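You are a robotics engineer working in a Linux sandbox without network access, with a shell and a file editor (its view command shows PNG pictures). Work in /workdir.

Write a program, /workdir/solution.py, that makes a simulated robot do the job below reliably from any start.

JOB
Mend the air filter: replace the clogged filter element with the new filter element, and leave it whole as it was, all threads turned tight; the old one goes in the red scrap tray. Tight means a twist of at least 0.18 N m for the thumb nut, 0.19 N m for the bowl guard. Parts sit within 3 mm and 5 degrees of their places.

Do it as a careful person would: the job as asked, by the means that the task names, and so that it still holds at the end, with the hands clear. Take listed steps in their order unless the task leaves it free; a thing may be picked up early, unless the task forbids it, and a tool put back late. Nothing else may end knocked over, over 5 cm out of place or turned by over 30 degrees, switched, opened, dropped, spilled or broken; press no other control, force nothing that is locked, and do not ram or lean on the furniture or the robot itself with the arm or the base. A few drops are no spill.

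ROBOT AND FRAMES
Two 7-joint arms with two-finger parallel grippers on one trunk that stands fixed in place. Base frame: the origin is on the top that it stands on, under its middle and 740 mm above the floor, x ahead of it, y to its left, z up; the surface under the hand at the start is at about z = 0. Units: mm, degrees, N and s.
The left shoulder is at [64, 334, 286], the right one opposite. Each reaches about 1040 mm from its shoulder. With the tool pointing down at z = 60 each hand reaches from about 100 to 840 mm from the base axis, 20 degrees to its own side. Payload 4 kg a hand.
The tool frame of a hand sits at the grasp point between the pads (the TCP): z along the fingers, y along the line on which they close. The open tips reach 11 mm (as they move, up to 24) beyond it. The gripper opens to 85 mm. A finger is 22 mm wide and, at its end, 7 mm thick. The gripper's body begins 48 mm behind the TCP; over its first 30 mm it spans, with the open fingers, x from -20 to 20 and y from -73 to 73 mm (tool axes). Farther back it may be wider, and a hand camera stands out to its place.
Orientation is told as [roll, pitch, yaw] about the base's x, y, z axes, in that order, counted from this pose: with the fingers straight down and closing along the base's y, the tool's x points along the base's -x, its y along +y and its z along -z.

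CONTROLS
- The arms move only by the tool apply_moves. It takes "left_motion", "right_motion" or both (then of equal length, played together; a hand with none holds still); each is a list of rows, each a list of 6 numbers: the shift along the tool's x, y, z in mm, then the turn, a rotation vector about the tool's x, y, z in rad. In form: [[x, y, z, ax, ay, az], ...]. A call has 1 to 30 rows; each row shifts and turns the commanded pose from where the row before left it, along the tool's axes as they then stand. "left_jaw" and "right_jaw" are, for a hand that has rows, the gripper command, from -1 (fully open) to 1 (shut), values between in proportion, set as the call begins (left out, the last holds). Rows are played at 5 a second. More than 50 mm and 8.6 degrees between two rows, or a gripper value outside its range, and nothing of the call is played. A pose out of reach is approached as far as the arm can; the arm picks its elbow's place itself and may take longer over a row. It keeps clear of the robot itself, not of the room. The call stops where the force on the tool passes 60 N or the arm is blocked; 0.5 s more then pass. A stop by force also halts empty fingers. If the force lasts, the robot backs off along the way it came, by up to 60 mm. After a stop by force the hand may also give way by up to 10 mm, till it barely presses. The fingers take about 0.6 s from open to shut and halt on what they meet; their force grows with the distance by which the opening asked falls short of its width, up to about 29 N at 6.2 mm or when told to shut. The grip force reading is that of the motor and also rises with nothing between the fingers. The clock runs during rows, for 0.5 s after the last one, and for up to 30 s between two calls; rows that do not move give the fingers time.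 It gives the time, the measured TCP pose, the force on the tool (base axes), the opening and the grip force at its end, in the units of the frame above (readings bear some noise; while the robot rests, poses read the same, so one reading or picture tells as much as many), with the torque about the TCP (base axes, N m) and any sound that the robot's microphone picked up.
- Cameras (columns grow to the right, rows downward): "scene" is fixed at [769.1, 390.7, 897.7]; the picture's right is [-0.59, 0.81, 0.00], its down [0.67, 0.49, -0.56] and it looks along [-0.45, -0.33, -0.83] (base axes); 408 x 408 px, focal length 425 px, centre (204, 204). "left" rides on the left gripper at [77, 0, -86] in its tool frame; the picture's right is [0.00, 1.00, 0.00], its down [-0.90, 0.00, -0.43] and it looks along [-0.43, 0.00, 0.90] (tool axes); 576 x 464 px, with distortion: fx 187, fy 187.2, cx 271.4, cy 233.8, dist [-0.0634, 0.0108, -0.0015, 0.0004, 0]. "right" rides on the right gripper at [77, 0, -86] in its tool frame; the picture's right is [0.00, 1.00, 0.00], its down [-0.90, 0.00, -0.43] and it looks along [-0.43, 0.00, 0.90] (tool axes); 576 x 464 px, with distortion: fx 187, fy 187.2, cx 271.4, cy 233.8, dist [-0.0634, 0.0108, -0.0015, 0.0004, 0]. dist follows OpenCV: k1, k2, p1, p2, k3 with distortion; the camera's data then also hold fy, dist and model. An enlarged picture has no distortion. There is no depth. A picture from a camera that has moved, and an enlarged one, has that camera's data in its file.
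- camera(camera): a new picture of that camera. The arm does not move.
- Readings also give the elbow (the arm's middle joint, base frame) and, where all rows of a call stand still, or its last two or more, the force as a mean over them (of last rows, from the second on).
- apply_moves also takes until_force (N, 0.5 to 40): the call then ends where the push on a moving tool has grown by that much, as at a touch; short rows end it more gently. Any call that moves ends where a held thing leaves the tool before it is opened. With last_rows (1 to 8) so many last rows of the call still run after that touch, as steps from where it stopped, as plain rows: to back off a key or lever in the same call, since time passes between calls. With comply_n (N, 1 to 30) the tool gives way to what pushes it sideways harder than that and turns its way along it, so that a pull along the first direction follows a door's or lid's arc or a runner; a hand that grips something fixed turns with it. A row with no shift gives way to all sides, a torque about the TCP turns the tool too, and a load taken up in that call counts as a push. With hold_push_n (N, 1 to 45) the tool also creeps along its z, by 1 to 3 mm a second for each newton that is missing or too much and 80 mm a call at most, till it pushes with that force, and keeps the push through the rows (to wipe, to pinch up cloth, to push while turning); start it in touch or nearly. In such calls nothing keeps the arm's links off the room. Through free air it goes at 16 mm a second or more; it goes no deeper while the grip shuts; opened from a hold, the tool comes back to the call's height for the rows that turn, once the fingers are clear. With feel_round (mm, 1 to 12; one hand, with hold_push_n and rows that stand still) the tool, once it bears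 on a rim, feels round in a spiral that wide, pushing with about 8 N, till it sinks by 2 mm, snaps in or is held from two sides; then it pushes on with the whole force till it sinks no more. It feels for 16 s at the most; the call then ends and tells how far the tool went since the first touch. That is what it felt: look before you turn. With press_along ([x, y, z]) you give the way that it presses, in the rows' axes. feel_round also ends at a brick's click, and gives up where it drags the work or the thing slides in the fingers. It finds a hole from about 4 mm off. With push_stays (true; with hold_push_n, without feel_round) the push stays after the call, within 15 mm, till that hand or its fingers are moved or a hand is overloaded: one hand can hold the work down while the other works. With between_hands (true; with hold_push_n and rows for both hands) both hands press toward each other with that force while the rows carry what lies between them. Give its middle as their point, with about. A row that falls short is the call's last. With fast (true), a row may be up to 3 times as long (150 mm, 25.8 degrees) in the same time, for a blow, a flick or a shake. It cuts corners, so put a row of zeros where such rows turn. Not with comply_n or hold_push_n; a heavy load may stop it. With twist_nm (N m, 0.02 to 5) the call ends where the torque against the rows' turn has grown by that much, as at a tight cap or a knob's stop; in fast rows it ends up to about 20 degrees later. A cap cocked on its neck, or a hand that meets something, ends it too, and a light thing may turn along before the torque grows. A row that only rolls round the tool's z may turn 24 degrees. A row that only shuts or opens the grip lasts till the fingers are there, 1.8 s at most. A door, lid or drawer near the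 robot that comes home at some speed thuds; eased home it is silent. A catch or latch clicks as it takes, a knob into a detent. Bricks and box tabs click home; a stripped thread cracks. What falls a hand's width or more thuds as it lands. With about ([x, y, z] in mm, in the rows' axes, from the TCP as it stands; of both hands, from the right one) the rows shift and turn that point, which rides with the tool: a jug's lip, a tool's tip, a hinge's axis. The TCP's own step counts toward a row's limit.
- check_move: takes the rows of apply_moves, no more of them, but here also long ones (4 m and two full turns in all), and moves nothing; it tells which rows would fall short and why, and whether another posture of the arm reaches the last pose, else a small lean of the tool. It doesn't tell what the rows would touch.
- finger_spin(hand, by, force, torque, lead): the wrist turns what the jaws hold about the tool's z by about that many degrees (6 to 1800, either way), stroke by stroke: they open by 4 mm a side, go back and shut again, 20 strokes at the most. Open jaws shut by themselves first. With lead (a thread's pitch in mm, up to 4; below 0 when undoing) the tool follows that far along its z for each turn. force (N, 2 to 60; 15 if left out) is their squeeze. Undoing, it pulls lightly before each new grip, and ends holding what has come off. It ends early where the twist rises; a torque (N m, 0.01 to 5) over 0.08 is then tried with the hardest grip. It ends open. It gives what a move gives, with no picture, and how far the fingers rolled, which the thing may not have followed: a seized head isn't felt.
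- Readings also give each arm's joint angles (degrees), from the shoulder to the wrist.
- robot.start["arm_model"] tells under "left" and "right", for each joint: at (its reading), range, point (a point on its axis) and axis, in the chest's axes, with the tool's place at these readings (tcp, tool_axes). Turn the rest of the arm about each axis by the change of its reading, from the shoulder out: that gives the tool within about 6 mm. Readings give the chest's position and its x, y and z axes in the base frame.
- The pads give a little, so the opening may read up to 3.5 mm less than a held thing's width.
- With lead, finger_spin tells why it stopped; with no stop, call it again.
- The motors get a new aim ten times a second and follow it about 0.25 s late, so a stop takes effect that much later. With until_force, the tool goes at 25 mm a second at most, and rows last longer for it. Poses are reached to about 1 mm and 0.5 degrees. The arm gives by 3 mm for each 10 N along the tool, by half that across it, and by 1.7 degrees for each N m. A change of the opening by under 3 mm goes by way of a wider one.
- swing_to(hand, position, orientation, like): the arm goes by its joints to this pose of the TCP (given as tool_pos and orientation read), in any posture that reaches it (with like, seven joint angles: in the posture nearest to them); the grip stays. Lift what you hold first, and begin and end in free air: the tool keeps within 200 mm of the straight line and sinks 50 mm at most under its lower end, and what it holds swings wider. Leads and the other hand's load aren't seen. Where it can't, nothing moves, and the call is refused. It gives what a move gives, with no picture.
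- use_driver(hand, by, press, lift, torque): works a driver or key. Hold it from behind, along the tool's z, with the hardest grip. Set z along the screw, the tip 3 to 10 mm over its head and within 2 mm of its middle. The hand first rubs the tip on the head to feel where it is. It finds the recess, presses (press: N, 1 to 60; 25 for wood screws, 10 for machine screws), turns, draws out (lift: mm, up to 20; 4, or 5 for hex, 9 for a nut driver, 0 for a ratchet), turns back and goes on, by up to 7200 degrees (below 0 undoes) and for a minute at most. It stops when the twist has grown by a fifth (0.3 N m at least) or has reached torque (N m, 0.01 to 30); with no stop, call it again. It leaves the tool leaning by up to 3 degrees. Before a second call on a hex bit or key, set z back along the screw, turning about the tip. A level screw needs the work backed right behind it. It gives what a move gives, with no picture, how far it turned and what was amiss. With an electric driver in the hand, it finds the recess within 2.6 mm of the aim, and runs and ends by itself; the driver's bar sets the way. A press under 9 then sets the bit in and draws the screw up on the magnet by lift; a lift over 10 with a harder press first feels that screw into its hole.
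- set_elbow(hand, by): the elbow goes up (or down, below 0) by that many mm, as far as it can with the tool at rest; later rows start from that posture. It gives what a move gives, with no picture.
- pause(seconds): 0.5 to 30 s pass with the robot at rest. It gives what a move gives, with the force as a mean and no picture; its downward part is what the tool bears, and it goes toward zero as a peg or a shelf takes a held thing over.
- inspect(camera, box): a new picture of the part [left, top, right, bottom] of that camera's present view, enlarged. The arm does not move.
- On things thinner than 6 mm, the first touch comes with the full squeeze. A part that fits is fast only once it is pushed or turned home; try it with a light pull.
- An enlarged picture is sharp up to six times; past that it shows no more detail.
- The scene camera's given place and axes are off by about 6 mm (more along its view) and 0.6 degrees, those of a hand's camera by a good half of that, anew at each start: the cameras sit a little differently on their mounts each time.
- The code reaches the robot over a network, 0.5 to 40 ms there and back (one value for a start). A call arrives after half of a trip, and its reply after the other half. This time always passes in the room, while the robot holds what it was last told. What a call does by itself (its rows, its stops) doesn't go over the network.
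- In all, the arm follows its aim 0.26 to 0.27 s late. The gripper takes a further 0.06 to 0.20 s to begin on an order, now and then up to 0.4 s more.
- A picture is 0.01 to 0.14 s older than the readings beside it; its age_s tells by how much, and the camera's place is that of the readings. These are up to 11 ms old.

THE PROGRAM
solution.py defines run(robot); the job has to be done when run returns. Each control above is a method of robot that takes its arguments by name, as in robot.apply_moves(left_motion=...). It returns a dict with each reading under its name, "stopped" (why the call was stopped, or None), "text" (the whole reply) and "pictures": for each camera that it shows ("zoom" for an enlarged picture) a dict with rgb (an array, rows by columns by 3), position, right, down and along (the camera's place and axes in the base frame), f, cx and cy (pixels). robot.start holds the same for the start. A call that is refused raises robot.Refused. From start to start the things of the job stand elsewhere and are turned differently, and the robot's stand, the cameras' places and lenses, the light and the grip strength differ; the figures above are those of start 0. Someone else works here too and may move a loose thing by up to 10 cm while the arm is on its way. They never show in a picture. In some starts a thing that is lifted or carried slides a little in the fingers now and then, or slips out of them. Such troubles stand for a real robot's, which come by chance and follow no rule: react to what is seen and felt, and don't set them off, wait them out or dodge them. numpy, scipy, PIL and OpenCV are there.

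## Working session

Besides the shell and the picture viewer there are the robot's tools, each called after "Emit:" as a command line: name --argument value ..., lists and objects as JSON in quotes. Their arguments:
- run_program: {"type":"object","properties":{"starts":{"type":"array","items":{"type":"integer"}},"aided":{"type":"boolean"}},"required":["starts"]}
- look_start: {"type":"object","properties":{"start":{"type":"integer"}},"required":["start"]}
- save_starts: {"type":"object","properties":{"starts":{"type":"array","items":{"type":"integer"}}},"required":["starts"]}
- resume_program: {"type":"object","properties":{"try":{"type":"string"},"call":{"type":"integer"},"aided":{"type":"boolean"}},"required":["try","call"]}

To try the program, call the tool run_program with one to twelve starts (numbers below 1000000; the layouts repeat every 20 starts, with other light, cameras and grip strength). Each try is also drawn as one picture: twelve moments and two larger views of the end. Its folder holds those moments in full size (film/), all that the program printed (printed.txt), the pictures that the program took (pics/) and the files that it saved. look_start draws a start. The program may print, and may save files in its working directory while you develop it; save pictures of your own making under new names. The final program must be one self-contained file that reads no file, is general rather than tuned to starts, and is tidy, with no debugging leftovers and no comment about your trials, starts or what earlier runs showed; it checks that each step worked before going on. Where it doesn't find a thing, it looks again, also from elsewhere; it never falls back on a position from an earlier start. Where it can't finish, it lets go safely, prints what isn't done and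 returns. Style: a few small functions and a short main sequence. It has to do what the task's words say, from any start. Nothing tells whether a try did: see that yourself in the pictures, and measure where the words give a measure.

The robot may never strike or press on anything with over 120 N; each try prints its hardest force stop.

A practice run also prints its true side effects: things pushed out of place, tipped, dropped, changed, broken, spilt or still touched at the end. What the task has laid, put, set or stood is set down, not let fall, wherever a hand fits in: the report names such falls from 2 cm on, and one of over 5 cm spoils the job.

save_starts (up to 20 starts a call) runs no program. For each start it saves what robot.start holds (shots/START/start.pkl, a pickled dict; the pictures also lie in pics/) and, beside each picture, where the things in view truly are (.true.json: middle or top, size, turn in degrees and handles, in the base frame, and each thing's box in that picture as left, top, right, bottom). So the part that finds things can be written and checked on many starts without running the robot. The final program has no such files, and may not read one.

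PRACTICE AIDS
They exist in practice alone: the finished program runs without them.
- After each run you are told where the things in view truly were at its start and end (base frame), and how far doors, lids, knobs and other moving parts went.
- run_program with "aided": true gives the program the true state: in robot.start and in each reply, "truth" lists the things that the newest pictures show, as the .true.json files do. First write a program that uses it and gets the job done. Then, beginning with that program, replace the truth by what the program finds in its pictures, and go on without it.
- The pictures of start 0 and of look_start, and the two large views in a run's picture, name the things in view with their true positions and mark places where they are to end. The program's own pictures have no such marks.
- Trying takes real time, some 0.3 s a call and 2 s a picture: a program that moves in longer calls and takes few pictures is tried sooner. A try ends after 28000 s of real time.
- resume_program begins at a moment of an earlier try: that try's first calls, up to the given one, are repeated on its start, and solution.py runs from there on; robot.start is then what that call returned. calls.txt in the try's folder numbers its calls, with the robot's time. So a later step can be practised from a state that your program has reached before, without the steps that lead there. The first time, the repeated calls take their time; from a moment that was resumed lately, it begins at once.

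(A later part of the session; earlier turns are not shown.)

```bash
cd /workdir; ls; wc -l main.py; sed -n 1,420p main.py
```

```text
__pycache__
brief.py
carry.py
dbg.py
ed.py
lay.py
lib0.py
lib1.py
lib2.py
main.py
old
pics
psheet.py
runs
sheet.py
shots
solution.py
start0
t1.py
t2.py
t3.py
t4.py
v
vis.py
780 main.py
"""Replace the element of an air filter.

One hand takes the stack apart, parks the parts on the bench, lays the clogged element in the
scrap tray and builds the stack up again. Every part is round and is found by matching circles.
Lengths are in mm and angles in degrees.
"""
from collections import Counter, namedtuple
from contextlib import suppress

import cv2
import numpy as np
from scipy import ndimage
from scipy.optimize import least_squares
from scipy.signal import fftconvolve
from scipy.spatial.transform import Rotation

# rim, core: (radius, height above the foot) of the outer edge and of the hole or nub on top.
# seat: height of the foot on the filter. grip: height of the TCP above the foot.
# colour: ranges of warmth, greenness and lightness, counted from those of the bench.
Part = namedtuple('Part', 'name rim core seat grip colour pitch', defaults=[0])
GUARD = Part('bowl guard', (28, 104.5), (8, 105), 50.5, 91, ((-.9, -.2), (-.2, .1), (-1.3, .5)), 2)
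BOWL = Part('bowl', (24, 91), (4.75, 103), 60, 80, ((-.7, -.1), (-.2, .1), (-.6, .6)))
NUT = Part('thumb nut', (13, 14), (3.4, 14), 128, 27, ((-.3, 1.2), (.06, .45), (-1.3, .8)), 1)
BAFFLE = Part('baffle disc', (19.3, 9), (3.55, 12), 116, 26, ((-1.3, -.1), (.25, 1.3), (-1.3, .5)))
OLD = Part('clogged element', (15, 39.5), (3.75, 40), 76, 40, ((-.15, .6), (-.2, .07), (-1.8, -.2)))
NEW = Part('new element', (15, 39.5), (3.75, 40), 76, 40, ((-.8, -.12), (-.2, .1), (-.3, 1)))
STACK = (GUARD, BOWL, NUT, BAFFLE, OLD)

THREAD_LENGTH = 6
TIGHT = 0.26                # N m, a good margin over what the job asks
STUD_TOP, BOWL_TOP, TRAY_FLOOR = 140, 163, 4
CARRY_Z, LOOK_Z = 190, 300  # heights of a carried part's foot and of the TCP while searching
SHOULDER, HAND_LENGTH = (64, 334), 310
YAW_RANGE, WRIST_LIMIT = 125, 162
DOWN = np.diag([-1.0, 1.0, -1.0])
HAND_OUTLINE = np.array([(0, 40), (0, -40), (0, 70), (0, -70), (-40, 0),
                         (65, 25), (65, -25), (100, 20), (100, -20)])


class Trouble(Exception):
    """A step did not go as it should."""


def require(condition, complaint):
    if not condition:
        raise Trouble(complaint)


def best(findings):
    """The finding with the highest score, which comes first in each."""
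    return max(findings, key=lambda finding: finding[0])


def distance(a, b):
    """Distance in plan."""
    return np.linalg.norm(np.asarray(a)[..., :2] - np.asarray(b)[..., :2], axis=-1)


def tool_axes(yaw, lean=0):
    return Rotation.from_euler('ZY', [yaw, lean], degrees=True).as_matrix() @ DOWN


# ---------------------------------------------------------------- seeing

class View:
    """A picture that maps points of the room to colours; mount corrects the camera's seat."""

    def __init__(self, picture, mount=np.zeros(6)):
        self.picture = picture
        axes = np.column_stack([picture['right'], picture['down'], picture['along']])
        self.place = picture['position'] + axes @ mount[:3]
        self.axes = axes @ Rotation.from_rotvec(mount[3:], degrees=True).as_matrix()

    def pixels(self, points):
        lens = self.picture
        ray = (points - self.place) @ self.axes
        x, y = (np.clip(ray[..., i] / np.maximum(ray[..., 2], 1), -3, 3) for i in (0, 1))
        k1, k2, p1, p2, k3 = lens.get('dist', np.zeros(5))
        r2 = x * x + y * y
        gain = 1 + r2 * (k1 + r2 * (k2 + r2 * k3))
        u = x * gain + 2 * p1 * x * y + p2 * (r2 + 2 * x * x)
        v = y * gain + 2 * p2 * x * y + p1 * (r2 + 2 * y * y)
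        return (np.float32(lens['cx'] + lens['f'] * u),
                np.float32(lens['cy'] + lens.get('fy', lens['f']) * v))

    def colours(self, points):
        """Black where a point lies outside the picture."""
        return cv2.remap(np.float32(self.picture['rgb']), *self.pixels(points), cv2.INTER_LINEAR)

    def tints(self, points):
        """Warmth, greenness and lightness on a log scale, so that the light only shifts them."""
        r, g, b = np.moveaxis(np.log(cv2.blur(self.colours(points), (3, 3)) + 12), -1, 0)
        return np.dstack([r - b, g - (r + b) / 2, g])


def grid(centre, half, z, step):
    """A level square of points."""
    ticks = np.arange(-half, half + step / 2, step)
    x, y = np.meshgrid(centre[0] + ticks, centre[1] + ticks)
    return np.dstack([x, y, np.full_like(x, z)]).astype(float)


def bench_tint(view):
    tints = view.tints(grid((400, 0), 330, 0, 4)).reshape(-1, 3)
    warm = tints[(tints[:, 0] > 0.1) & (abs(tints[:, 1]) < 0.2)]
    return np.median(warm[warm[:, 0] > 0.6 * np.percentile(warm[:, 0], 85)], axis=0)


def is_bench(tints):
    warmth, green, light = np.moveaxis(tints, -1, 0)
    return (warmth > -0.23) & (warmth < 0.45) & (abs(green) < 0.14) & (light > -0.8)


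def has_colour(tints, part):
    low, high = np.transpose(part.colour)
    return ((tints > low) & (tints < high)).all(axis=2)


def offsets(radius, step):
    """The offsets within a square kernel, as complex numbers."""
    ticks = np.arange(-int(radius / step), int(radius / step) + 1) * step
    return np.add.outer(1j * ticks, ticks)


def ring_share(mask, inner, outer, step):
    """For each point, the share of a ring round it that the mask covers."""
    reach = abs(offsets(outer, step))
    ring = (reach >= inner) & (reach <= outer)
    return fftconvolve(mask.astype(float), ring / ring.sum(), 'same')


def circle_match(view, points, radius, step, far_side=False):
    """For each point, how well the edges follow a circle round it, from -1 to 1."""
    plan = cv2.GaussianBlur(view.colours(points), (0, 0), 1)
    edges = ((cv2.Sobel(plan, -1, 1, 0) + 1j * cv2.Sobel(plan, -1, 0, 1)) ** 2).sum(axis=2)
    edges /= abs(edges) + (0.25 * (plan.mean(axis=2) + 40)) ** 2
    offset = offsets(radius + 3 * step, step)
    ring = np.exp(-0.5 * ((abs(offset) - radius) / step) ** 2)
    away = complex(*(points.mean(axis=(0, 1)) - view.place)[:2])
    if far_side and abs(away) > 25:
        ring *= (offset / away).real <= 0  # the kernel is mirrored by the convolution
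    return fftconvolve(edges, ring / ring.sum() * np.exp(-2j * np.angle(offset)), 'same').real


def best_point(score, points):
    """The highest score and where it lies, between the grid's points."""
    i, j = np.unravel_index(score.argmax(), score.shape)
    near = np.s_[max(i - 1, 0):i + 2, max(j - 1, 0):j + 2]
    weights = score[near] - score[near].min() + 1e-9
    return score[i, j], np.average(points[near][..., :2].reshape(-1, 2), 0, weights.ravel())


def sight(view, part, around, foot, within, step=0.15):
    """Score and place of a part's top in a close picture."""
    rim, core = (grid(around, within + part.rim[0] + 2, foot + z, step)
                 for _, z in (part.rim, part.core))
    score = (circle_match(view, rim, part.rim[0], step)
             + 2 * circle_match(view, core, part.core[0], step, far_side=part is BOWL)) / 3
    return best_point(score * (distance(core, around) < within), core)


def sight_end(view, part, end, along, step=0.2):
    """How well the end of a lying part, which faces along, looks like its top."""
    upright = np.array([[-along[1], along[0], 0], [0, 0, 1], [0, 0, 0]])
    face = grid((0, 0), part.core[0] + 10, 0, step)
    score = circle_match(view, face @ upright + [*end, part.rim[0]], part.core[0], step)
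    return (score * (distance(face, (0, 0)) < 9)).max()


def pick_out(view, bench, part, around, foot, within, step):
    """Score and place of a part among other things: by shape, colour and the bench round it."""
    radius = part.rim[0]
    rim, core = (grid(around, within + radius + 50, foot + z, step)
                 for _, z in (part.rim, part.core))
    shape = (circle_match(view, rim, radius, step)
             + circle_match(view, core, part.core[0], step, far_side=part is BOWL)) / 2
    tints = view.tints(rim) - bench
    face = ring_share(has_colour(tints, part), part.core[0] + 2, radius - 2, step)
    ground = ring_share(is_bench(tints), radius + 10, radius + 50, step)
    inside = abs(rim[..., :2] - around[:2]).max(axis=2) < within
    return best_point(shape * np.minimum(face / 0.6, 1) * np.minimum(ground / 0.2, 1) * inside, rim)


def pick_out_fallen(view, bench, part, around, within, others, step=1.5):
    """Score, middle and heading of a part that lies on its side, away from the other things."""
    radius, length = part.rim
    points = grid(around, within + length, radius, step)
    tints = view.tints(points) - bench
    coloured = ndimage.binary_closing(has_colour(tints, part) & ~is_bench(tints),
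                                      abs(offsets(radius / 3, step)) <= radius / 3)
    allowed = abs(points[..., :2] - around).max(axis=2) < within
    for other in others:
        allowed &= distance(points, other) > radius + 20

    def match(heading):
        offset = offsets(length, step) / np.exp(1j * np.radians(heading))
        beyond = np.maximum(abs(offset.real) - length / 2, abs(offset.imag) - radius)
        body, border = beyond < 0, (beyond > 2) & (beyond < 12)
        score = fftconvolve(coloured, body / body.sum() - border / border.sum(), 'same')
        return *best_point(score * allowed, points), heading
    return best(map(match, range(0, 180, 5)))


def find_tray(view, bench):
    """The middle of what shows of the red tray, or None."""
    points = grid((400, 0), 450, 25, 2)
    warmth, green, _ = np.moveaxis(view.tints(points) - bench, -1, 0)
    blobs, count = ndimage.label(ndimage.binary_opening((warmth > 0.2) & (green < -0.25)))
    if not count:
        return None
    largest = blobs == np.bincount(blobs[blobs > 0]).argmax()
    middle, sides, _ = cv2.minAreaRect(np.float32(points[largest][:, :2]))
    return np.array(middle) if 50 < min(sides) and max(sides) < 190 else None


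def fit_mount(sightings, z):
    """The camera's true seat and the place of a point at height z, seen from several sides."""
    def misfits(guess):
        for view, point in sightings:
            true = View(view.picture, guess[:6])
            ray = true.axes @ view.axes.T @ ([*point, z] - view.place)
            yield from (true.place + ray * (z - true.place[2]) / ray[2])[:2] - guess[6:]

    fit = least_squares(lambda guess: [*misfits(guess), *guess[:3] / 12, *guess[3:6] / 1.4],
                        [*np.zeros(6), *sightings[0][1]])
    return fit.x[:6], fit.x[6:], abs(fit.fun[:-6]).max()


# ---------------------------------------------------------------- moving

class Hand:
    """One arm and its camera. A pose is [x, y, z, yaw, lean]; lean tips the fingers towards
    the camera's side. The rows are steps from the commanded pose, so that pose is kept as aim.
    places tells where each part was last held or seen."""

    def __init__(self, robot, side):
        self.robot, self.side, self.reply = robot, side, robot.start
        self.sign = 1 if side == 'left' else -1
        self.shoulder = np.multiply(SHOULDER, (1, self.sign))
        self.aim = self.pose_near(self.outward_yaw(self.place) - self.sign * self.wrist)
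        self.aim_axes = self.axes
        self.load, self.places = None, {}
        self.mount = np.zeros(6)
        picture = robot.start['pictures'][side]
        level = DOWN @ self.axes.T
        self.camera_seat = {key: level @ picture[key] for key in ('right', 'down', 'along')}
        self.camera_seat['position'] = level @ (picture['position'] - self.place)
        self.finder = View({**picture, **self.camera_seat})

    def read(self, name):
        return self.reply[f'{self.side}_{name}']

    @property
    def place(self):
        return np.array(self.read('tool_pos'))

    @property
    def axes(self):
        return Rotation.from_euler('xyz', self.read('orientation'), degrees=True).as_matrix() @ DOWN

    @property
    def wrist(self):
        return self.read('joint angles')[6]

    def pose_near(self, yaw):
        """The measured pose, its yaw counted in the same turn as the given one."""
        axes = self.axes
        measured, lean = np.degrees([np.arctan2(-axes[0, 1], axes[1, 1]), np.arcsin(axes[2, 0])])
        return np.array([*self.place, yaw + (measured - yaw + 180) % 360 - 180, lean])

    def outward_yaw(self, spot):
        """The yaw that puts the camera on the side away from the shoulder."""
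        x, y = spot[:2] - self.shoulder
        return np.degrees(np.arctan2(y, x)) + self.sign * 180

    def yaw_range(self, spot):
        """The lowest and highest yaw that the wrist allows over a spot."""
        return self.outward_yaw(spot) + np.array([-YAW_RANGE, YAW_RANGE])

    def spare_roll(self, way):
        """How far the yaw may still rise (way 1) or fall (way -1)."""
        in_range = YAW_RANGE + way * (self.outward_yaw(self.aim) - self.aim[3])
        return max(min(in_range, WRIST_LIMIT + way * self.sign * self.wrist), 0)

    def lean_for(self, spot):
        """The lean along the outward yaw that keeps the wrist within the arm's reach."""
        reach = distance(spot, self.shoulder)
        beyond = 0 if 255 < reach < 640 else reach - np.clip(reach, 270, 620)
        return np.degrees(np.arcsin(np.clip(beyond / HAND_LENGTH, -0.5, 0.7)))

    def play(self, path, jaw=None, rest=0, **options):
        """Go through the poses in one call; tell whether it ended at a touch or a twist."""
        aim, axes, rows = self.aim, self.aim_axes, []
        for pose in path:
            turn = Rotation.from_matrix(axes.T @ tool_axes(*pose[3:])).as_rotvec()
            if abs(turn[2]) > np.radians(8.2):
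                turn[:2] = 0
            rows.append([*map(float, axes.T @ (pose - aim)[:3]), *map(float, turn)])
            aim, axes = np.array(pose), axes @ Rotation.from_rotvec(turn).as_matrix()
        arguments = {f'{self.side}_motion': rows + [[0.0] * 6] * rest}
        if jaw is not None:
            arguments[f'{self.side}_jaw'] = 1 - 2 * min(jaw, 85) / 85
        yaw, wrist = self.aim[3], self.wrist
        self.reply = self.robot.apply_moves(**arguments, **options)
        self.aim, self.aim_axes = aim, axes
        return self.take_stock(yaw - self.sign * (self.wrist - wrist), options)

    def take_stock(self, yaw, options):
        """Bring the aim in line with how a call ended, and make sure of the load."""
        stop, pushed = self.reply['stopped'] or '', 'hold_push_n' in options
        pose = self.pose_near(yaw if stop else self.aim[3])
        _, _, height_miss, yaw_miss, _ = abs(pose - self.aim)
        failed = (any(words in stop for words in ('limit', 'blocked'))
                  or distance(pose, self.aim) > 12
                  or not stop and (yaw_miss > 6 or height_miss > 12 and not pushed))
        if failed or 'measured' in stop:
            self.aim, self.aim_axes = pose, self.axes
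        elif stop or pushed:
            turned = pose[3] - self.aim[3] if 'twist_nm' in options and stop else 0
            self.aim[2:4] = pose[2], self.aim[3] + turned
            self.aim_axes = tool_axes(turned) @ DOWN @ self.aim_axes
        if self.load:
            self.places[self.load] = pose[:2]
            if 'left the tool' in stop or not self.holds(self.load):
                name, self.load = self.load.name, None
                raise Trouble(f'the {name} slipped out of the fingers')
        require(not failed, stop or 'a pose is out of reach')
        return bool(stop)

    def holds(self, part):
        return -5 < self.read('opening') - 2 * part.rim[0] < 3.5

    def rise_to(self, z):
        """Go straight up or down through free air, eased at both ends."""
        count = int(abs(z - self.aim[2]) / 30) + 1
        shares = (1 - np.cos(np.linspace(0, np.pi, count + 1)[1:])) / 2
        self.play(self.aim + np.outer(shares, [0, 0, z - self.aim[2], 0, 0]))

    def swing(self, goal):
        """Go to a pose by the joints, elbow up: a twisted arm would run into its stops."""
        if abs(self.read('joint angles')[2]) > 30:
            self.reply = self.robot.set_elbow(hand=self.side, by=300)
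        x, y, z, yaw, lean = map(float, goal)
        outward = float(self.outward_yaw(goal))
        self.reply = self.robot.swing_to(
            hand=self.side, position=[x, y, z], orientation=[0, lean, (yaw + 180) % 360 - 180],
            like=[180 - self.sign * outward, 10, 0, 100, 0, 70, self.sign * (outward - yaw)])
        self.aim, self.aim_axes = np.array(goal), tool_axes(yaw, lean)
        self.take_stock(self.outward_yaw(self.place) - self.sign * self.wrist, {})

    def travel(self, spot, z, yaw=None, lean=0, jaw=None):
        """Up over everything on the bench, across to the spot in short legs and down to z."""
        clear = CARRY_Z + (self.load.grip if self.load else 25)
        if yaw is None:
            yaw = np.clip(self.aim[3], *self.yaw_range(spot))
        goal = np.r_[spot, max(z, clear), yaw, lean]
        if np.linalg.norm(np.delete(goal - self.aim, 2)) > 5 or z >= clear:
            if self.aim[2] < clear - 3:
                self.rise_to(clear)
            legs = int(max(distance(goal, self.aim) / 200, abs(lean - self.aim[4]) / 30)) + 1
            for pose in np.linspace(self.aim, goal, legs + 1)[1:]:
                self.swing(pose)
        if z < clear:
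            require(not self.feel_to(spot, z, 6, jaw), 'something is in the way')

    def settle(self, spot, z, within=0.6):
        """Trim away what the joints' friction leaves of a move."""
        for _ in range(6):
            error = np.r_[spot, z] - self.place
            if max(np.linalg.norm(error[:2]), abs(error[2]) / 1.5) < within:
                return
            self.play([self.aim + [*(0.7 * error), 0, 0]])

    def feel_to(self, spot, z, force, jaw=None):
        """Go slowly up or down; tell whether something stopped the hand on the way."""
        goal = np.r_[spot, z, self.aim[3:]]
        count = min(int(abs(z - self.aim[2]) / 4.5) + 1, 30)
        return self.play(np.linspace(self.aim, goal, count + 1)[1:], jaw, until_force=force)

    def roll(self, angle, climb=0, step=23, **options):
        """Turn about the fingers' axis; give the angle that it went."""
        start = self.aim.copy()
        count = min(int(abs(angle) / step) + 1, 30)
        self.play(np.linspace(start, start + [0, 0, climb, angle, 0], count + 1)[1:], **options)
        return self.aim[3] - start[3]

    def grasp(self, part):
        """Shut the fingers; tell whether they have the part."""
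        self.play([], jaw=0, rest=1)
        if self.holds(part):
            self.load = part
        else:
            self.release(part)
        return self.load is part

    def release(self, part, gap=16):
        self.load = None
        self.play([], jaw=2 * part.rim[0] + gap, rest=1)

    def look(self):
        return View(self.robot.camera(camera=self.side)['pictures'][self.side], self.mount)

    def zoom(self, spot, z, half):
        """An enlarged picture of a level square."""
        corners = (grid(spot, half, z, half) - self.place) @ self.axes @ DOWN
        u, v = self.finder.pixels(corners)
        height, width = self.finder.picture['rgb'].shape[:2]
        box = np.clip([u.min(), v.min(), u.max(), v.max()],
                      [0, 0, 40, 40], [width - 41, height - 41, width - 1, height - 1])
        reply = self.robot.inspect(camera=self.side, box=[int(edge) for edge in box])
        return View(reply['pictures']['zoom'], self.mount)

    def look_down(self, spot, z=LOOK_Z):
        """Bring the camera as nearly over the spot as the arm reaches."""
        reach = distance(spot, self.shoulder)
        over = np.clip(reach + self.camera_seat['position'][0], 220, 600) / reach
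        self.travel(self.shoulder + (spot - self.shoulder) * over, z, self.outward_yaw(spot))

    def load_offset(self):
        """Where the top of the load shows from the TCP, or None if it is far from there."""
```

```bash
cd /workdir; sed -n 420,780p main.py
```

```text
        """Where the top of the load shows from the TCP, or None if it is far from there."""
        part = self.load
        view = self.zoom(self.place, self.place[2] - part.grip + part.core[1], part.rim[0] + 8)
        view = View({**view.picture, **self.camera_seat}, self.mount)
        score, offset = sight(view, part, (0, 0), -part.grip, within=7)
        return offset if score > 0.3 else None


# ---------------------------------------------------------------- the job

class Job:
    """The working hand, the filter's axis, where each part is and how far it is unscrewed."""

    def __init__(self, robot):
        self.robot, self.troubles = robot, (Trouble, robot.Refused)
        self.hand = self.places = self.bench = self.axis = self.tray = None
        self.undone = Counter()

    def get_ready(self):
        """Find the filter, give the job to the hand on its side and move the other one away."""
        hands = [Hand(self.robot, side) for side in ('left', 'right')]
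        views = [View(self.robot.start['pictures'][hand.side]) for hand in hands]
        benches = [bench_tint(view) for view in views]
        for x in (300, 450, None):
            score, self.axis = best(pick_out(view, bench, GUARD, (420, 0), GUARD.seat, 300, 1.5)
                                    for view, bench in zip(views, benches))
            if score > 0.3:
                break
            require(x, 'the filter is not to be seen')
            for hand in hands:
                hand.travel(np.array([x, hand.sign * 170]), 400)
            views = [hand.look() for hand in hands]
        worker = int(self.axis[1] < 0)
        self.hand, self.bench, idle = hands[worker], benches[worker], hands[1 - worker]
        idle.travel(np.array([350, idle.sign * 300]), 440)
        self.places = self.hand.places
        self.places.update(dict.fromkeys(STACK, self.axis))
        self.places[NEW] = best(pick_out(view, bench, NEW, (420, 0), 0, 400, 1.5)
                                for view, bench in zip(views, benches))[1]
        trays = [find_tray(view, bench) for view, bench in zip(views, benches)]
        self.tray = next(spot for spot in (*trays, self.axis) if spot is not None)

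    def calibrate(self):
        """Look at the guard from several sides, to learn the filter's axis and the camera's seat."""
        hand, top, sightings = self.hand, GUARD.seat + GUARD.core[1], []

        def take_in(view, within, step):
            score, point = sight(view, GUARD, self.axis, GUARD.seat, within, step)
            require(score > 0.35, 'the top of the guard is not to be made out')
            return view, point

        hand.look_down(self.axis)
        for turn, height in ((None, None), (240, 45), (120, 45), (0, 45), (0, 0)):
            if turn is not None:
                hand.travel(self.axis, top + height, hand.yaw_range(self.axis)[0] + turn, jaw=85)
            sightings.append(take_in(hand.zoom(self.axis, top, 45), 18, 0.4))
            hand.mount, self.axis, _ = fit_mount(sightings, top)
        sightings = [take_in(View(view.picture, hand.mount), 3, 0.15) for view, _ in sightings]
        hand.mount, self.axis, misfit = fit_mount(sightings, top)
        require(misfit < 1, 'the views of the guard do not agree')

    def room(self, view, around, half, part):
        """A function that tells how much bare bench there is round points, but for the part."""
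        step = 3
        points = grid(around, half, 0, step)
        bare = ndimage.median_filter(is_bench(view.tints(points) - self.bench), 5)
        if not self.hand.load:
            bare |= distance(points, self.places[part]) < 1.5 * part.rim[0] + 15
        for other, place in self.places.items():
            if other is not part:
                bare &= distance(points, place) > other.rim[0] + 10
        depth = ndimage.distance_transform_edt(bare) - ndimage.distance_transform_edt(~bare)
        return lambda at: step * ndimage.map_coordinates(
            depth, np.moveaxis((at - points[0, 0, :2])[..., ::-1] / step, -1, 0),
            order=1, mode='nearest')

    def roomiest_yaw(self, room, spot):
        """The yaw at which fingers and camera stay farthest from other things."""
        def crowding(yaw):
            gaps = room(spot + HAND_OUTLINE @ tool_axes(yaw)[:2, :2].T)
            return (np.maximum(40 - gaps, 0) ** 2).sum() + abs(yaw - self.hand.aim[3]) / 2
        return min(np.linspace(*self.hand.yaw_range(spot), 36)[1:-1], key=crowding)

    def viewpoints(self, first):
        """The given spot, then spots all over the bench, the nearest first."""
        spots = [np.array([x, self.axis[1] + self.hand.sign * y])
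                 for x in (150, 350, 550, 750) for y in (-50, 180)]
        return [first, *sorted(spots, key=lambda spot: distance(spot, first))]

    def spot_part(self, view, part, around):
        """Score, place and heading of a part on the bench; no heading if it stands."""
        standing = (*pick_out(view, self.bench, part, around, 0, 160, 0.7), None)
        if standing[0] > 0.55 or part in (NUT, BAFFLE):
            return standing
        others = [place for other, place in self.places.items() if other is not part]
        fallen = pick_out_fallen(view, self.bench, part, around, 160, [self.axis, *others])
        return fallen if fallen[0] > 0.65 else standing

    def find(self, part):
        """Search the bench until the part is under the camera; give that picture and its heading."""
        for spot in self.viewpoints(self.places[part]):
            for _ in range(3):
                self.hand.look_down(spot)
                view = self.hand.zoom(spot, 0, 185)
                score, seen, heading = self.spot_part(view, part, spot)
                if score < 0.45:
                    break
                if distance(seen, spot) < 25 and score > 0.55:
                    self.places[part] = seen
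                    return view, heading
                spot = seen
        raise Trouble(f'the {part.name} is not to be seen')

    def stand_up(self, part, heading):
        """Grip a fallen part with the camera at its top end, tip it upright and park it."""
        hand, middle, (radius, length) = self.hand, self.places[part], part.rim
        outward = hand.outward_yaw(middle)
        nearer = (heading - outward + 90) % 180 - 90
        for turn in (nearer, nearer - np.copysign(180, nearer)):
            yaw = outward + np.clip(turn, -WRIST_LIMIT, WRIST_LIMIT)
            along = tool_axes(outward + turn)[:2, 0]
            end = middle + along * (part.core[1] - length / 2)
            hand.travel(end, radius + 45, yaw, jaw=85)
            if sight_end(hand.zoom(end, radius, radius + 10), part, end, along) > 0.4:
                hand.travel(middle + along * (part.grip - 8 - length / 2), radius + 11, yaw)
                require(hand.grasp(part), f'the fingers missed the fallen {part.name}')
                return self.park(tip=75)
        raise Trouble(f'the top of the fallen {part.name} is not to be made out')

    def pick_up(self, part):
        """Take a part from the bench; give how far it sits from the TCP along the tool's x."""
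        hand = self.hand
        view, heading = self.find(part)
        if heading is not None:
            self.stand_up(part, heading)
            return self.pick_up(part)
        spot = self.places[part]
        yaw, lean = hand.outward_yaw(spot), hand.lean_for(spot)
        if not lean:
            yaw = self.roomiest_yaw(self.room(view, spot, 150, part), spot)
        hand.travel(spot, part.core[1] + 45, yaw, lean, jaw=2 * part.rim[0] + 26)
        view = hand.zoom(spot, part.core[1], part.rim[0] + 15)
        score, spot = sight(view, part, spot, 0, within=12)
        require(score > 0.35, f'the {part.name} is no longer where it was')
        self.places[part] = spot
        aim, z = spot - 10 * tool_axes(yaw, lean)[:2, 2], part.grip + abs(lean) / 10
        require(not hand.feel_to(aim, z + 1, 6), f'something is in the way to the {part.name}')
        hand.settle(aim, z)
        offset = (spot - hand.place[:2]) @ hand.axes[:2, 0]
        require(hand.grasp(part), f'the fingers missed the {part.name}')
        if lean:
            self.park()
            return self.pick_up(part)
        return offset

    def set_down(self, spot, floor, yaw=None, lean=0):
        """Lower the load until it stands, let go and rise."""
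        hand, part = self.hand, self.hand.load
        hand.travel(spot, floor + part.grip + 25, yaw, lean)
        require(hand.feel_to(spot, floor + 12, 3), f'the {part.name} did not come to stand')
        hand.release(part, gap=24)
        hand.rise_to(CARRY_Z + 25)

    def free_spot(self, room, lean):
        """A bare patch on the hand's own side of the filter; a leaning hand needs room behind it."""
        hand = self.hand
        spots = np.mgrid[200:700:10, 0:400:10].reshape(2, -1).T * (1, hand.sign) + (0, self.axis[1])
        reach = distance(spots, hand.shoulder)
        wrist_reach = reach - HAND_LENGTH * np.sin(np.radians(lean))
        gaps = np.minimum(room(spots), 85)
        for along in np.linspace(wrist_reach / reach, 1, 8):
            behind = hand.shoulder + (spots - hand.shoulder) * along[:, None]
            for tall in {GUARD, BOWL} - {hand.load}:
                gaps = np.minimum(gaps, distance(behind, self.places[tall]) - 45)
        gaps[(abs(reach - 450) > 170) | (abs(wrist_reach - 450) > 170)] = 0
        choice = (gaps - distance(spots, self.axis) / 10).argmax()
        require(gaps[choice] > 40, f'there is no free place for the {hand.load.name}')
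        return spots[choice]

    def park(self, tip=0):
        """Set the load down on the bench, first tipping the hand by so much."""
        hand, part, lean = self.hand, self.hand.load, round(self.hand.aim[4])
        lookout = self.axis + [0, hand.sign * 100]
        sideways = np.clip(hand.sign * 270, *hand.yaw_range(lookout))
        hand.travel(lookout, CARRY_Z + part.grip, sideways, lean)
        room = self.room(hand.look(), lookout, 360, part)
        spot = self.free_spot(room, lean + tip)
        yaw = hand.outward_yaw(spot) if lean + tip else self.roomiest_yaw(room, spot)
        self.set_down(spot, 0, yaw, lean + tip)

    def scrap(self):
        """Stand the load in the middle of the tray."""
        hand = self.hand
        for spot in self.viewpoints(self.tray):
            for _ in range(3):
                hand.look_down(spot, CARRY_Z + hand.load.grip)
                middle = find_tray(hand.look(), self.bench)
                if middle is None:
                    break
                if distance(middle, spot) < 25:
                    return self.set_down(middle, TRAY_FLOOR)
                spot = self.tray = middle
        raise Trouble('the scrap tray is not to be seen')

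    def grip_height(self, part, turn=0):
        """The TCP's height for a part on the filter, once it is undone by a further turn."""
        rise = (self.undone[part] + turn) * part.pitch / 360
        return part.seat + part.grip + np.clip(rise, 0, THREAD_LENGTH)

    def regrip(self, part, way):
        """Let go, roll one way as far as the wrist allows and grip the part where it now is."""
        hand, z = self.hand, self.grip_height(part)
        hand.release(part, gap=14)
        hand.roll(way * hand.spare_roll(way), z - hand.aim[2])
        hand.settle(self.axis, z, within=1)
        require(hand.grasp(part), f'the fingers lost the {part.name}')

    def stroke(self, part, angle, **options):
        """Turn a part along its thread by the angle at most; above 0 undoes it."""
        hand, way = self.hand, np.sign(angle)
        if hand.spare_roll(way) < min(abs(angle), 60):
            self.regrip(part, -way)
        angle = way * min(abs(angle), hand.spare_roll(way))
        climb = self.grip_height(part, angle) - self.grip_height(part)
        self.undone[part] += hand.roll(angle, climb, **options)

    def is_fast(self):
        """Pull lightly to tell whether the thread holds the load."""
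        return self.hand.feel_to(self.hand.aim[:2], self.hand.aim[2] + 12, 6)

    def unscrew(self, part):
        whole = 360 * THREAD_LENGTH / part.pitch
        self.stroke(part, 12, step=3)
        for _ in range(25):
            if self.undone[part] > whole and not self.is_fast():
                return
            self.stroke(part, max(whole + 40 - self.undone[part], 120))
        raise Trouble(f'the {part.name} does not come off')

    def catch_thread(self, part):
        """Press the part lightly on its thread and turn it until it holds."""
        self.undone[part] = 360 * THREAD_LENGTH / part.pitch
        self.stroke(part, -90, hold_push_n=4, twist_nm=0.2)
        self.regrip(part, 1)
        self.stroke(part, -250, hold_push_n=4, twist_nm=0.2)
        require(self.is_fast(), f'the thread of the {part.name} did not catch')
        self.regrip(part, 1)

    def screw_tight(self, part):
        """Run the part down its thread, then tighten it in small steps, feeling the twist."""
        twist, firm_steps, runs_from = 0, 0, np.inf
        while twist < 1.7 * TIGHT and firm_steps < 3:
            require(self.undone[part] > -720, f'the {part.name} does not get tight')
            if 40 < self.undone[part] <= runs_from:
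                self.stroke(part, 35 - self.undone[part], twist_nm=0.2)
                resisted = self.hand.reply['stopped']
            else:
                self.stroke(part, -3 if twist > 0.08 else -7, rest=2)
                twist = self.hand.read('torque')[2]
                firm_steps += twist > TIGHT
                resisted = twist > 0.12
            if resisted:
                runs_from = self.undone[part] - 15
        require(self.undone[part] < 300, f'the {part.name} jammed on its thread')

    def pull_off(self, part):
        """Grip a part on the filter, undo it and lift it clear; tell whether it was there."""
        hand, z = self.hand, self.grip_height(part)
        yaw = hand.yaw_range(self.axis)[0] if part.pitch else None
        hand.travel(self.axis, z + 40, yaw, jaw=2 * part.rim[0] + 20)
        require(not hand.feel_to(self.axis, z + 1, 6), f'something is in the way to the {part.name}')
        hand.settle(self.axis, z)
        if not hand.grasp(part):
            return False
        if part.pitch:
            self.unscrew(part)
        stuck = hand.feel_to(self.axis, CARRY_Z + part.grip, 15)
        require(not stuck, f'the {part.name} sticks on the filter')
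        return True

    def lower_on(self, part, offset):
        """Bring the load over the filter, see that it has not slid, and lower it to its rest."""
        hand, as_gripped = self.hand, self.hand.load_offset()
        require(as_gripped is not None and distance(as_gripped, (0, 0)) < 4,
                f'the {part.name} sits badly in the fingers')
        yaw = np.clip(hand.aim[3], *hand.yaw_range(self.axis) + (100, 0))
        spot = self.axis - offset * tool_axes(yaw)[:2, 0]
        above = (BOWL_TOP if part is GUARD else STUD_TOP) + 8 + part.grip
        hand.travel(spot, CARRY_Z + part.grip, yaw)
        now = hand.load_offset()
        require(now is not None and distance(now, as_gripped) < 0.7,
                f'the {part.name} slid in the fingers')
        hand.rise_to(above)
        hand.settle(spot, above)
        rest = part.seat + part.grip + THREAD_LENGTH * bool(part.pitch)
        hand.feel_to(spot, rest - 6, 5)
        for _ in range(3):
            if hand.place[2] > rest + 1.5:
                hand.play([], rest=2, hold_push_n=5, feel_round=3)
        require(abs(hand.place[2] - rest) < 2, f'the {part.name} does not go down to its place')

    def on_filter(self, part):
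        return distance(self.places[part], self.axis) < 25

    def take_off(self, part):
        """Move a part from the filter, or from where it fell, to the bench or the tray."""
        if not (self.on_filter(part) and self.pull_off(part)):
            self.pick_up(part)
        self.scrap() if part is OLD else self.park()

    def put_on(self, part):
        """Fetch a part, seat it on the filter and tighten it if it has a thread."""
        if self.on_filter(part):
            self.take_off(part)
        self.lower_on(part, self.pick_up(part))
        if part.pitch:
            self.catch_thread(part)
            self.screw_tight(part)
        self.hand.release(part)
        self.hand.rise_to(CARRY_Z + 25)

    def recover(self):
        """Get the hand empty and clear after a step went wrong."""
        hand, part = self.hand, self.hand.load
        if part:
            try:
                if not hand.feel_to(hand.aim[:2], CARRY_Z + part.grip, 10):
                    self.park()
            except self.troubles as trouble:
                print(f'Could not park the {part.name}: {trouble}.')
        if hand.load:
            hand.feel_to(hand.aim[:2], 12, 3)
            hand.release(part)
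        hand.rise_to(max(hand.aim[2], CARRY_Z + 25))

    def insist(self, step, *arguments, tries=6):
        """Do a step, starting it afresh whenever it goes wrong."""
        for left in reversed(range(tries)):
            try:
                return step(*arguments)
            except self.troubles as trouble:
                print(f'Trouble: {trouble}.')
                with suppress(*self.troubles):
                    self.recover()
                require(left, str(trouble))


def run(robot):
    job = Job(robot)
    steps = [(f'take off the {part.name}', job.take_off, part) for part in STACK]
    steps += [(f'fit the {part.name}', job.put_on, part) for part in (NEW, BAFFLE, NUT, BOWL, GUARD)]
    try:
        job.get_ready()
        job.insist(job.calibrate)
        while steps:
            job.insist(*steps[0][1:])
            del steps[0]
        job.hand.rise_to(LOOK_Z)
        print('The filter is mended.')
    except job.troubles as trouble:
        print(f'Stopped, as {trouble}. Not done: ' + ', '.join(step[0] for step in steps) + '.')
```

```bash
cd /workdir; cat lay.py; cat dbg.py; cat brief.py; cat ed.py; cat /tmp/fk.py; ls runs; for s in 25 27 30 55; do echo == $s; cat runs/025_start$s/printed.txt; done
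```

```text
def topple(job, rng):
    hand, part = job.hand, job.hand.load
    lookout = job.axis + [0, hand.sign * 100]
    hand.travel(lookout, CARRY_Z + part.grip, np.clip(hand.sign * 270, *hand.yaw_range(lookout)))
    room = job.room(hand.look(), lookout, 360, part)
    for _ in range(2000):
        r, b = rng.uniform(400, 560), rng.uniform(-25, -3)
        spot = hand.shoulder + r * np.array([np.cos(np.radians(b)), hand.sign * np.sin(np.radians(b))])
        turn = rng.uniform(-135, 135); lean = rng.choice([-42, 45]) if part.rim[0] > 20 else 50
        yaw = hand.outward_yaw(spot) + turn
        u = tool_axes(yaw, lean)[:2, 2]
        if not 300 < distance(spot - 310 * u, hand.shoulder) < 680 or min(room(np.array([spot, spot + 60 * u, spot - 100 * u]))) < 45: continue
        try:
            hand.travel(spot, CARRY_Z + part.grip, yaw)
            hand.travel(spot, part.grip + 25, yaw, lean)
            hand.feel_to(spot, 25, 2)
            break
        except job.troubles as t: print('staging', t); hand.rise_to(250)
    hand.release(part, gap=29)
    hand.rise_to(260)
    print('staged', part.name, spot.round(), round(turn), lean)

def run(robot):
    rng = np.random.default_rng(int(abs(robot.start['left_tool_pos'][0]) * 10 + robot.start['left_ft_force'][0] * 100 + 1000))
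    job = Job(robot)
    job.get_ready(); job.calibrate()
    for part in (GUARD, BOWL, NEW):
        if not (job.on_filter(part) and job.pull_off(part)): job.pick_up(part)
        topple(job, rng)
        try: job.insist(job.take_off, part, tries=2)
        except Trouble as t: print('FAILED', part.name)


# ---- development logging
import time as _t, sys as _s, builtins as _b
_f = open('log.txt', 'w')
def _w(*a): _b.print(*a, file=_f, flush=True)
def print(*a): _w(*a); _b.print(*a)
class _Proxy:
    def __init__(s, robot): s._r = robot; s.start = robot.start; s.Refused = robot.Refused; s.n = 0; s.t0=_t.time()
    def __getattr__(s, name):
        def call(**kw):
            s.n += 1
            who = []; f = _s._getframe(1)
            while f and len(who) < 5 and f.f_code.co_name not in ('insist', 'run'):
                who.append(f.f_code.co_name); f = f.f_back
            r = getattr(s._r, name)(**kw)
            h = kw.get('camera') or kw.get('hand') or ('left' if 'left_motion' in kw else 'right')
            if name == 'apply_moves':
                aim = _s._getframe(1).f_locals.get('aim')
                _w(s.n, r['clock'], '/'.join(who[:0:-1]), len(kw[h + '_motion']), r[h + '_tool_pos'], 'e', np.round(np.array(r[h + '_tool_pos']) - aim[:3], 1).tolist(), r[h + '_orientation'], 'j7', r[h + '_joint angles'][6],
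                      'F', r.get(h + '_mean force', r[h + '_ft_force']), 'M', r[h + '_torque'][2], 'el', r[h+'_elbow'][2], 'gf', r[h+'_grip_force'], 'op', r[h + '_opening'], (r['stopped'] or '').split('): ')[-1][:150],
                      {k: v for k, v in r.items() if not k.startswith(('left', 'right', 'chest', 'clock', 'text', 'truth', 'pictures', 'stopped'))} or '')
            elif name in ('swing_to', 'set_elbow'): _w(s.n, r['clock'], name, '/'.join(who[::-1]), r[h + '_tool_pos'], r[h + '_orientation'], r[h + '_joint angles'], 'op', r[h + '_opening'], r['stopped'] or '')
            else: _w(s.n, name, '/'.join(who[::-1]), f'real {_t.time()-s.t0:.0f}')
            return r
        return call
def _log(fn):
    def g(*a, **k):
        r = fn(*a, **k)
        _w('   >', fn.__name__, [x.name for x in a if isinstance(x, Part)], [np.round(x, 2).tolist() for x in r] if isinstance(r, tuple) else r)
        return r
    return g
for _n in ('sight', 'sight_end', 'pick_out_fallen', 'pick_out', 'find_tray', 'fit_mount', 'bench_tint'): globals()[_n] = _log(globals()[_n])
_run = run
def run(robot): _run(_Proxy(robot))
import sys,re
for d in sys.argv[1:]:
    L=open(d+'/log.txt').read().split('\n');print('==',d)
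    for l in L:
        if l.startswith('   >') or not l[:1].isdigit(): print(l[:170])
        elif ' e [' in l and (l.split(' op ')[1].strip().count(' ')>0): print(re.sub(r' e \[.*?\] \[.*?\] j7 \S+','',l)[:200].replace('the force on the tool changed by as much as was asked; the commanded pose now lies on the','TOUCH').split('TOUCH')[0])
class Ed:
    def __init__(s,f='main.py'): s.f=f; s.s=open(f).read()
    def rep(s,a,b):
        assert s.s.count(a)==1,(a,s.s.count(a)); s.s=s.s.replace(a,b)
    def between(s,a,b,new):
        assert s.s.count(a)==1,(a,s.s.count(a)); i=s.s.index(a); j=s.s.index(b,i+1); s.s=s.s[:i]+new+s.s[j:]
    def save(s): open(s.f,'w').write(s.s)
import pickle,numpy as np
from scipy.spatial.transform import Rotation as R
from scipy.optimize import least_squares
m=pickle.load(open('/workdir/shots/0/start.pkl','rb'))['arm_model']['left']
def fk(q):
    p=np.array(m['tcp']);A=np.array(m['tool_axes']).T
    for i in reversed(range(7)):
        r=R.from_rotvec(np.radians(q[i]-m['at'][i])*np.array(m['axis'][i]));c=np.array(m['point'][i])
        p=r.apply(p-c)+c;A=r.as_matrix()@A
    return p+[0,0,285.8],A
D=np.diag([-1.,1,-1])
def ik(x,y,z,w,j3=0):
    b=np.degrees(np.arctan2(y-334,x-64));T=R.from_euler('z',b+180-w,degrees=True).as_matrix()@D
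    def f(q):
        p,A=fk(q);return [*(p-[x,y,z]),*(300*R.from_matrix(T.T@A).as_rotvec()),q[2]-j3]
    s=least_squares(f,[-b,10+abs(j3)/3,j3,100,0,70,w]);return s.x
if __name__=='__main__':
  for a,b,j3 in [((410,85,200,120),(630,170,200,-120),0),((175,85,200,0),(630,170,200,0),0),((125,85,200,0),(360,85,200,0),0),((410,85,200,120),(410,185,200,-120),30),((410,85,200,120),(410,185,200,-120),100),((410,85,200,120),(250,185,300,-120),100),((250,185,300,0),(500,185,200,-120),0),((250,185,200,0),(400,185,200,-120),0)]:
    qa,qb=ik(*a,j3),ik(*b);t=np.linspace(0,1,21);P=np.array([fk(qa+(qb-qa)*s)[0] for s in t]);tilt=max(np.degrees(np.arccos(-fk(qa+(qb-qa)*s)[1][2,2].clip(-1,1))) for s in t)
    d=P[-1,:2]-P[0,:2];n=np.array([-d[1],d[0]])/np.linalg.norm(d)
    print(a,b,j3,qa.round(),qb.round(),'zmin %.0f zmax %.0f side %.0f tilt %.0f'%(P[:,2].min(),P[:,2].max(),abs((P[:,:2]-P[0,:2])@n).max(),tilt))
  for r in (200,215,230,245,260): print(r,ik(64+r*.7,334-r*.714,26,0).round(),ik(64+r*.7,334-r*.714,40,0).round())
  for r in (650,680,700,720): print(r,ik(64+r*.7,334-r*.714,26,0).round(),ik(64+r*.7,334-r*.714,266,0).round())
002_start9
003_start9
004_start9
005_start9
006_start9
007_start9
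008_start9
009_start9
010_start4
011_start4
012_start4
013_start4
014_start4
015_start4
016_start4
017_start2
017_start4
018_start20
018_start21
018_start23
018_start28
018_start32
018_start33
018_start35
018_start36
019_start25
019_start26
019_start27
019_start30
019_start31
019_start34
019_start37
019_start38
019_start39
019_start41
019_start53
019_start55
020_start53
021_start41
022_start30
022_start39
022_start41
022_start42
022_start43
022_start44
022_start45
022_start46
022_start47
022_start48
022_start49
022_start53
023_start20
023_start25
023_start27
023_start30
023_start31
023_start55
024_start41
024_start43
024_start44
024_start53
024_start60
024_start61
024_start62
024_start63
024_start64
024_start65
024_start66
024_start67
025_start25
025_start27
025_start30
025_start55
== 25
staged bowl guard [ 576. -288.] -18 45
Trouble: the top of the fallen bowl guard is not to be made out.
Trouble: the top of the fallen bowl guard is not to be made out.
FAILED bowl guard
staged bowl [ 481. -289.] -125 -42
Trouble: it found no way there; nothing moved.
Could not park the bowl: there is no free place for the bowl.
Trouble: it found no way there; nothing moved.
Could not park the bowl: there is no free place for the bowl.
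FAILED bowl
staged new element [ 476. -257.] -128 50
Trouble: there is no free place for the new element.
Trouble: there is no free place for the new element.
FAILED new element
== 27
staging it found no way there; nothing moved
staged bowl guard [587. 198.] 77 -42
Trouble: it found no way there; nothing moved.
Trouble: it found no way there; nothing moved.
Could not park the bowl guard: it found no way there; nothing moved.
FAILED bowl guard
staged bowl [470. 299.] 23 -42
Trouble: it found no way there; nothing moved.
Trouble: it found no way there; nothing moved.
Could not park the bowl: it found no way there; nothing moved.
FAILED bowl
staged new element [575. 110.] 98 50
Trouble: it found no way there; nothing moved.
Could not park the new element: it found no way there; nothing moved.
Trouble: something is in the way.
FAILED new element
== 30
staged bowl guard [ 475. -299.] -129 -42
Trouble: it found no way there; nothing moved.
Could not park the bowl guard: it found no way there; nothing moved.
Trouble: it found no way there; nothing moved.
Could not park the bowl guard: it found no way there; nothing moved.
FAILED bowl guard
staged bowl [ 511. -230.] 128 -42
staged new element [ 623. -298.] 35 50
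Trouble: it found no way there; nothing moved.
Could not park the new element: it found no way there; nothing moved.
== 55
staged bowl guard [553. 192.] 90 45
Trouble: the bowl guard slipped out of the fingers.
Trouble: it found no way there; nothing moved.
Could not park the bowl guard: it found no way there; nothing moved.
FAILED bowl guard
staged bowl [562. 139.] -122 45
Trouble: it found no way there; nothing moved.
Could not park the bowl: it found no way there; nothing moved.
Trouble: the bowl is not to be seen.
FAILED bowl
staged new element [583. 134.] 106 50
Trouble: it found no way there; nothing moved.
Could not park the new element: it found no way there; nothing moved.
Trouble: the new element is not to be seen.
FAILED new element
```

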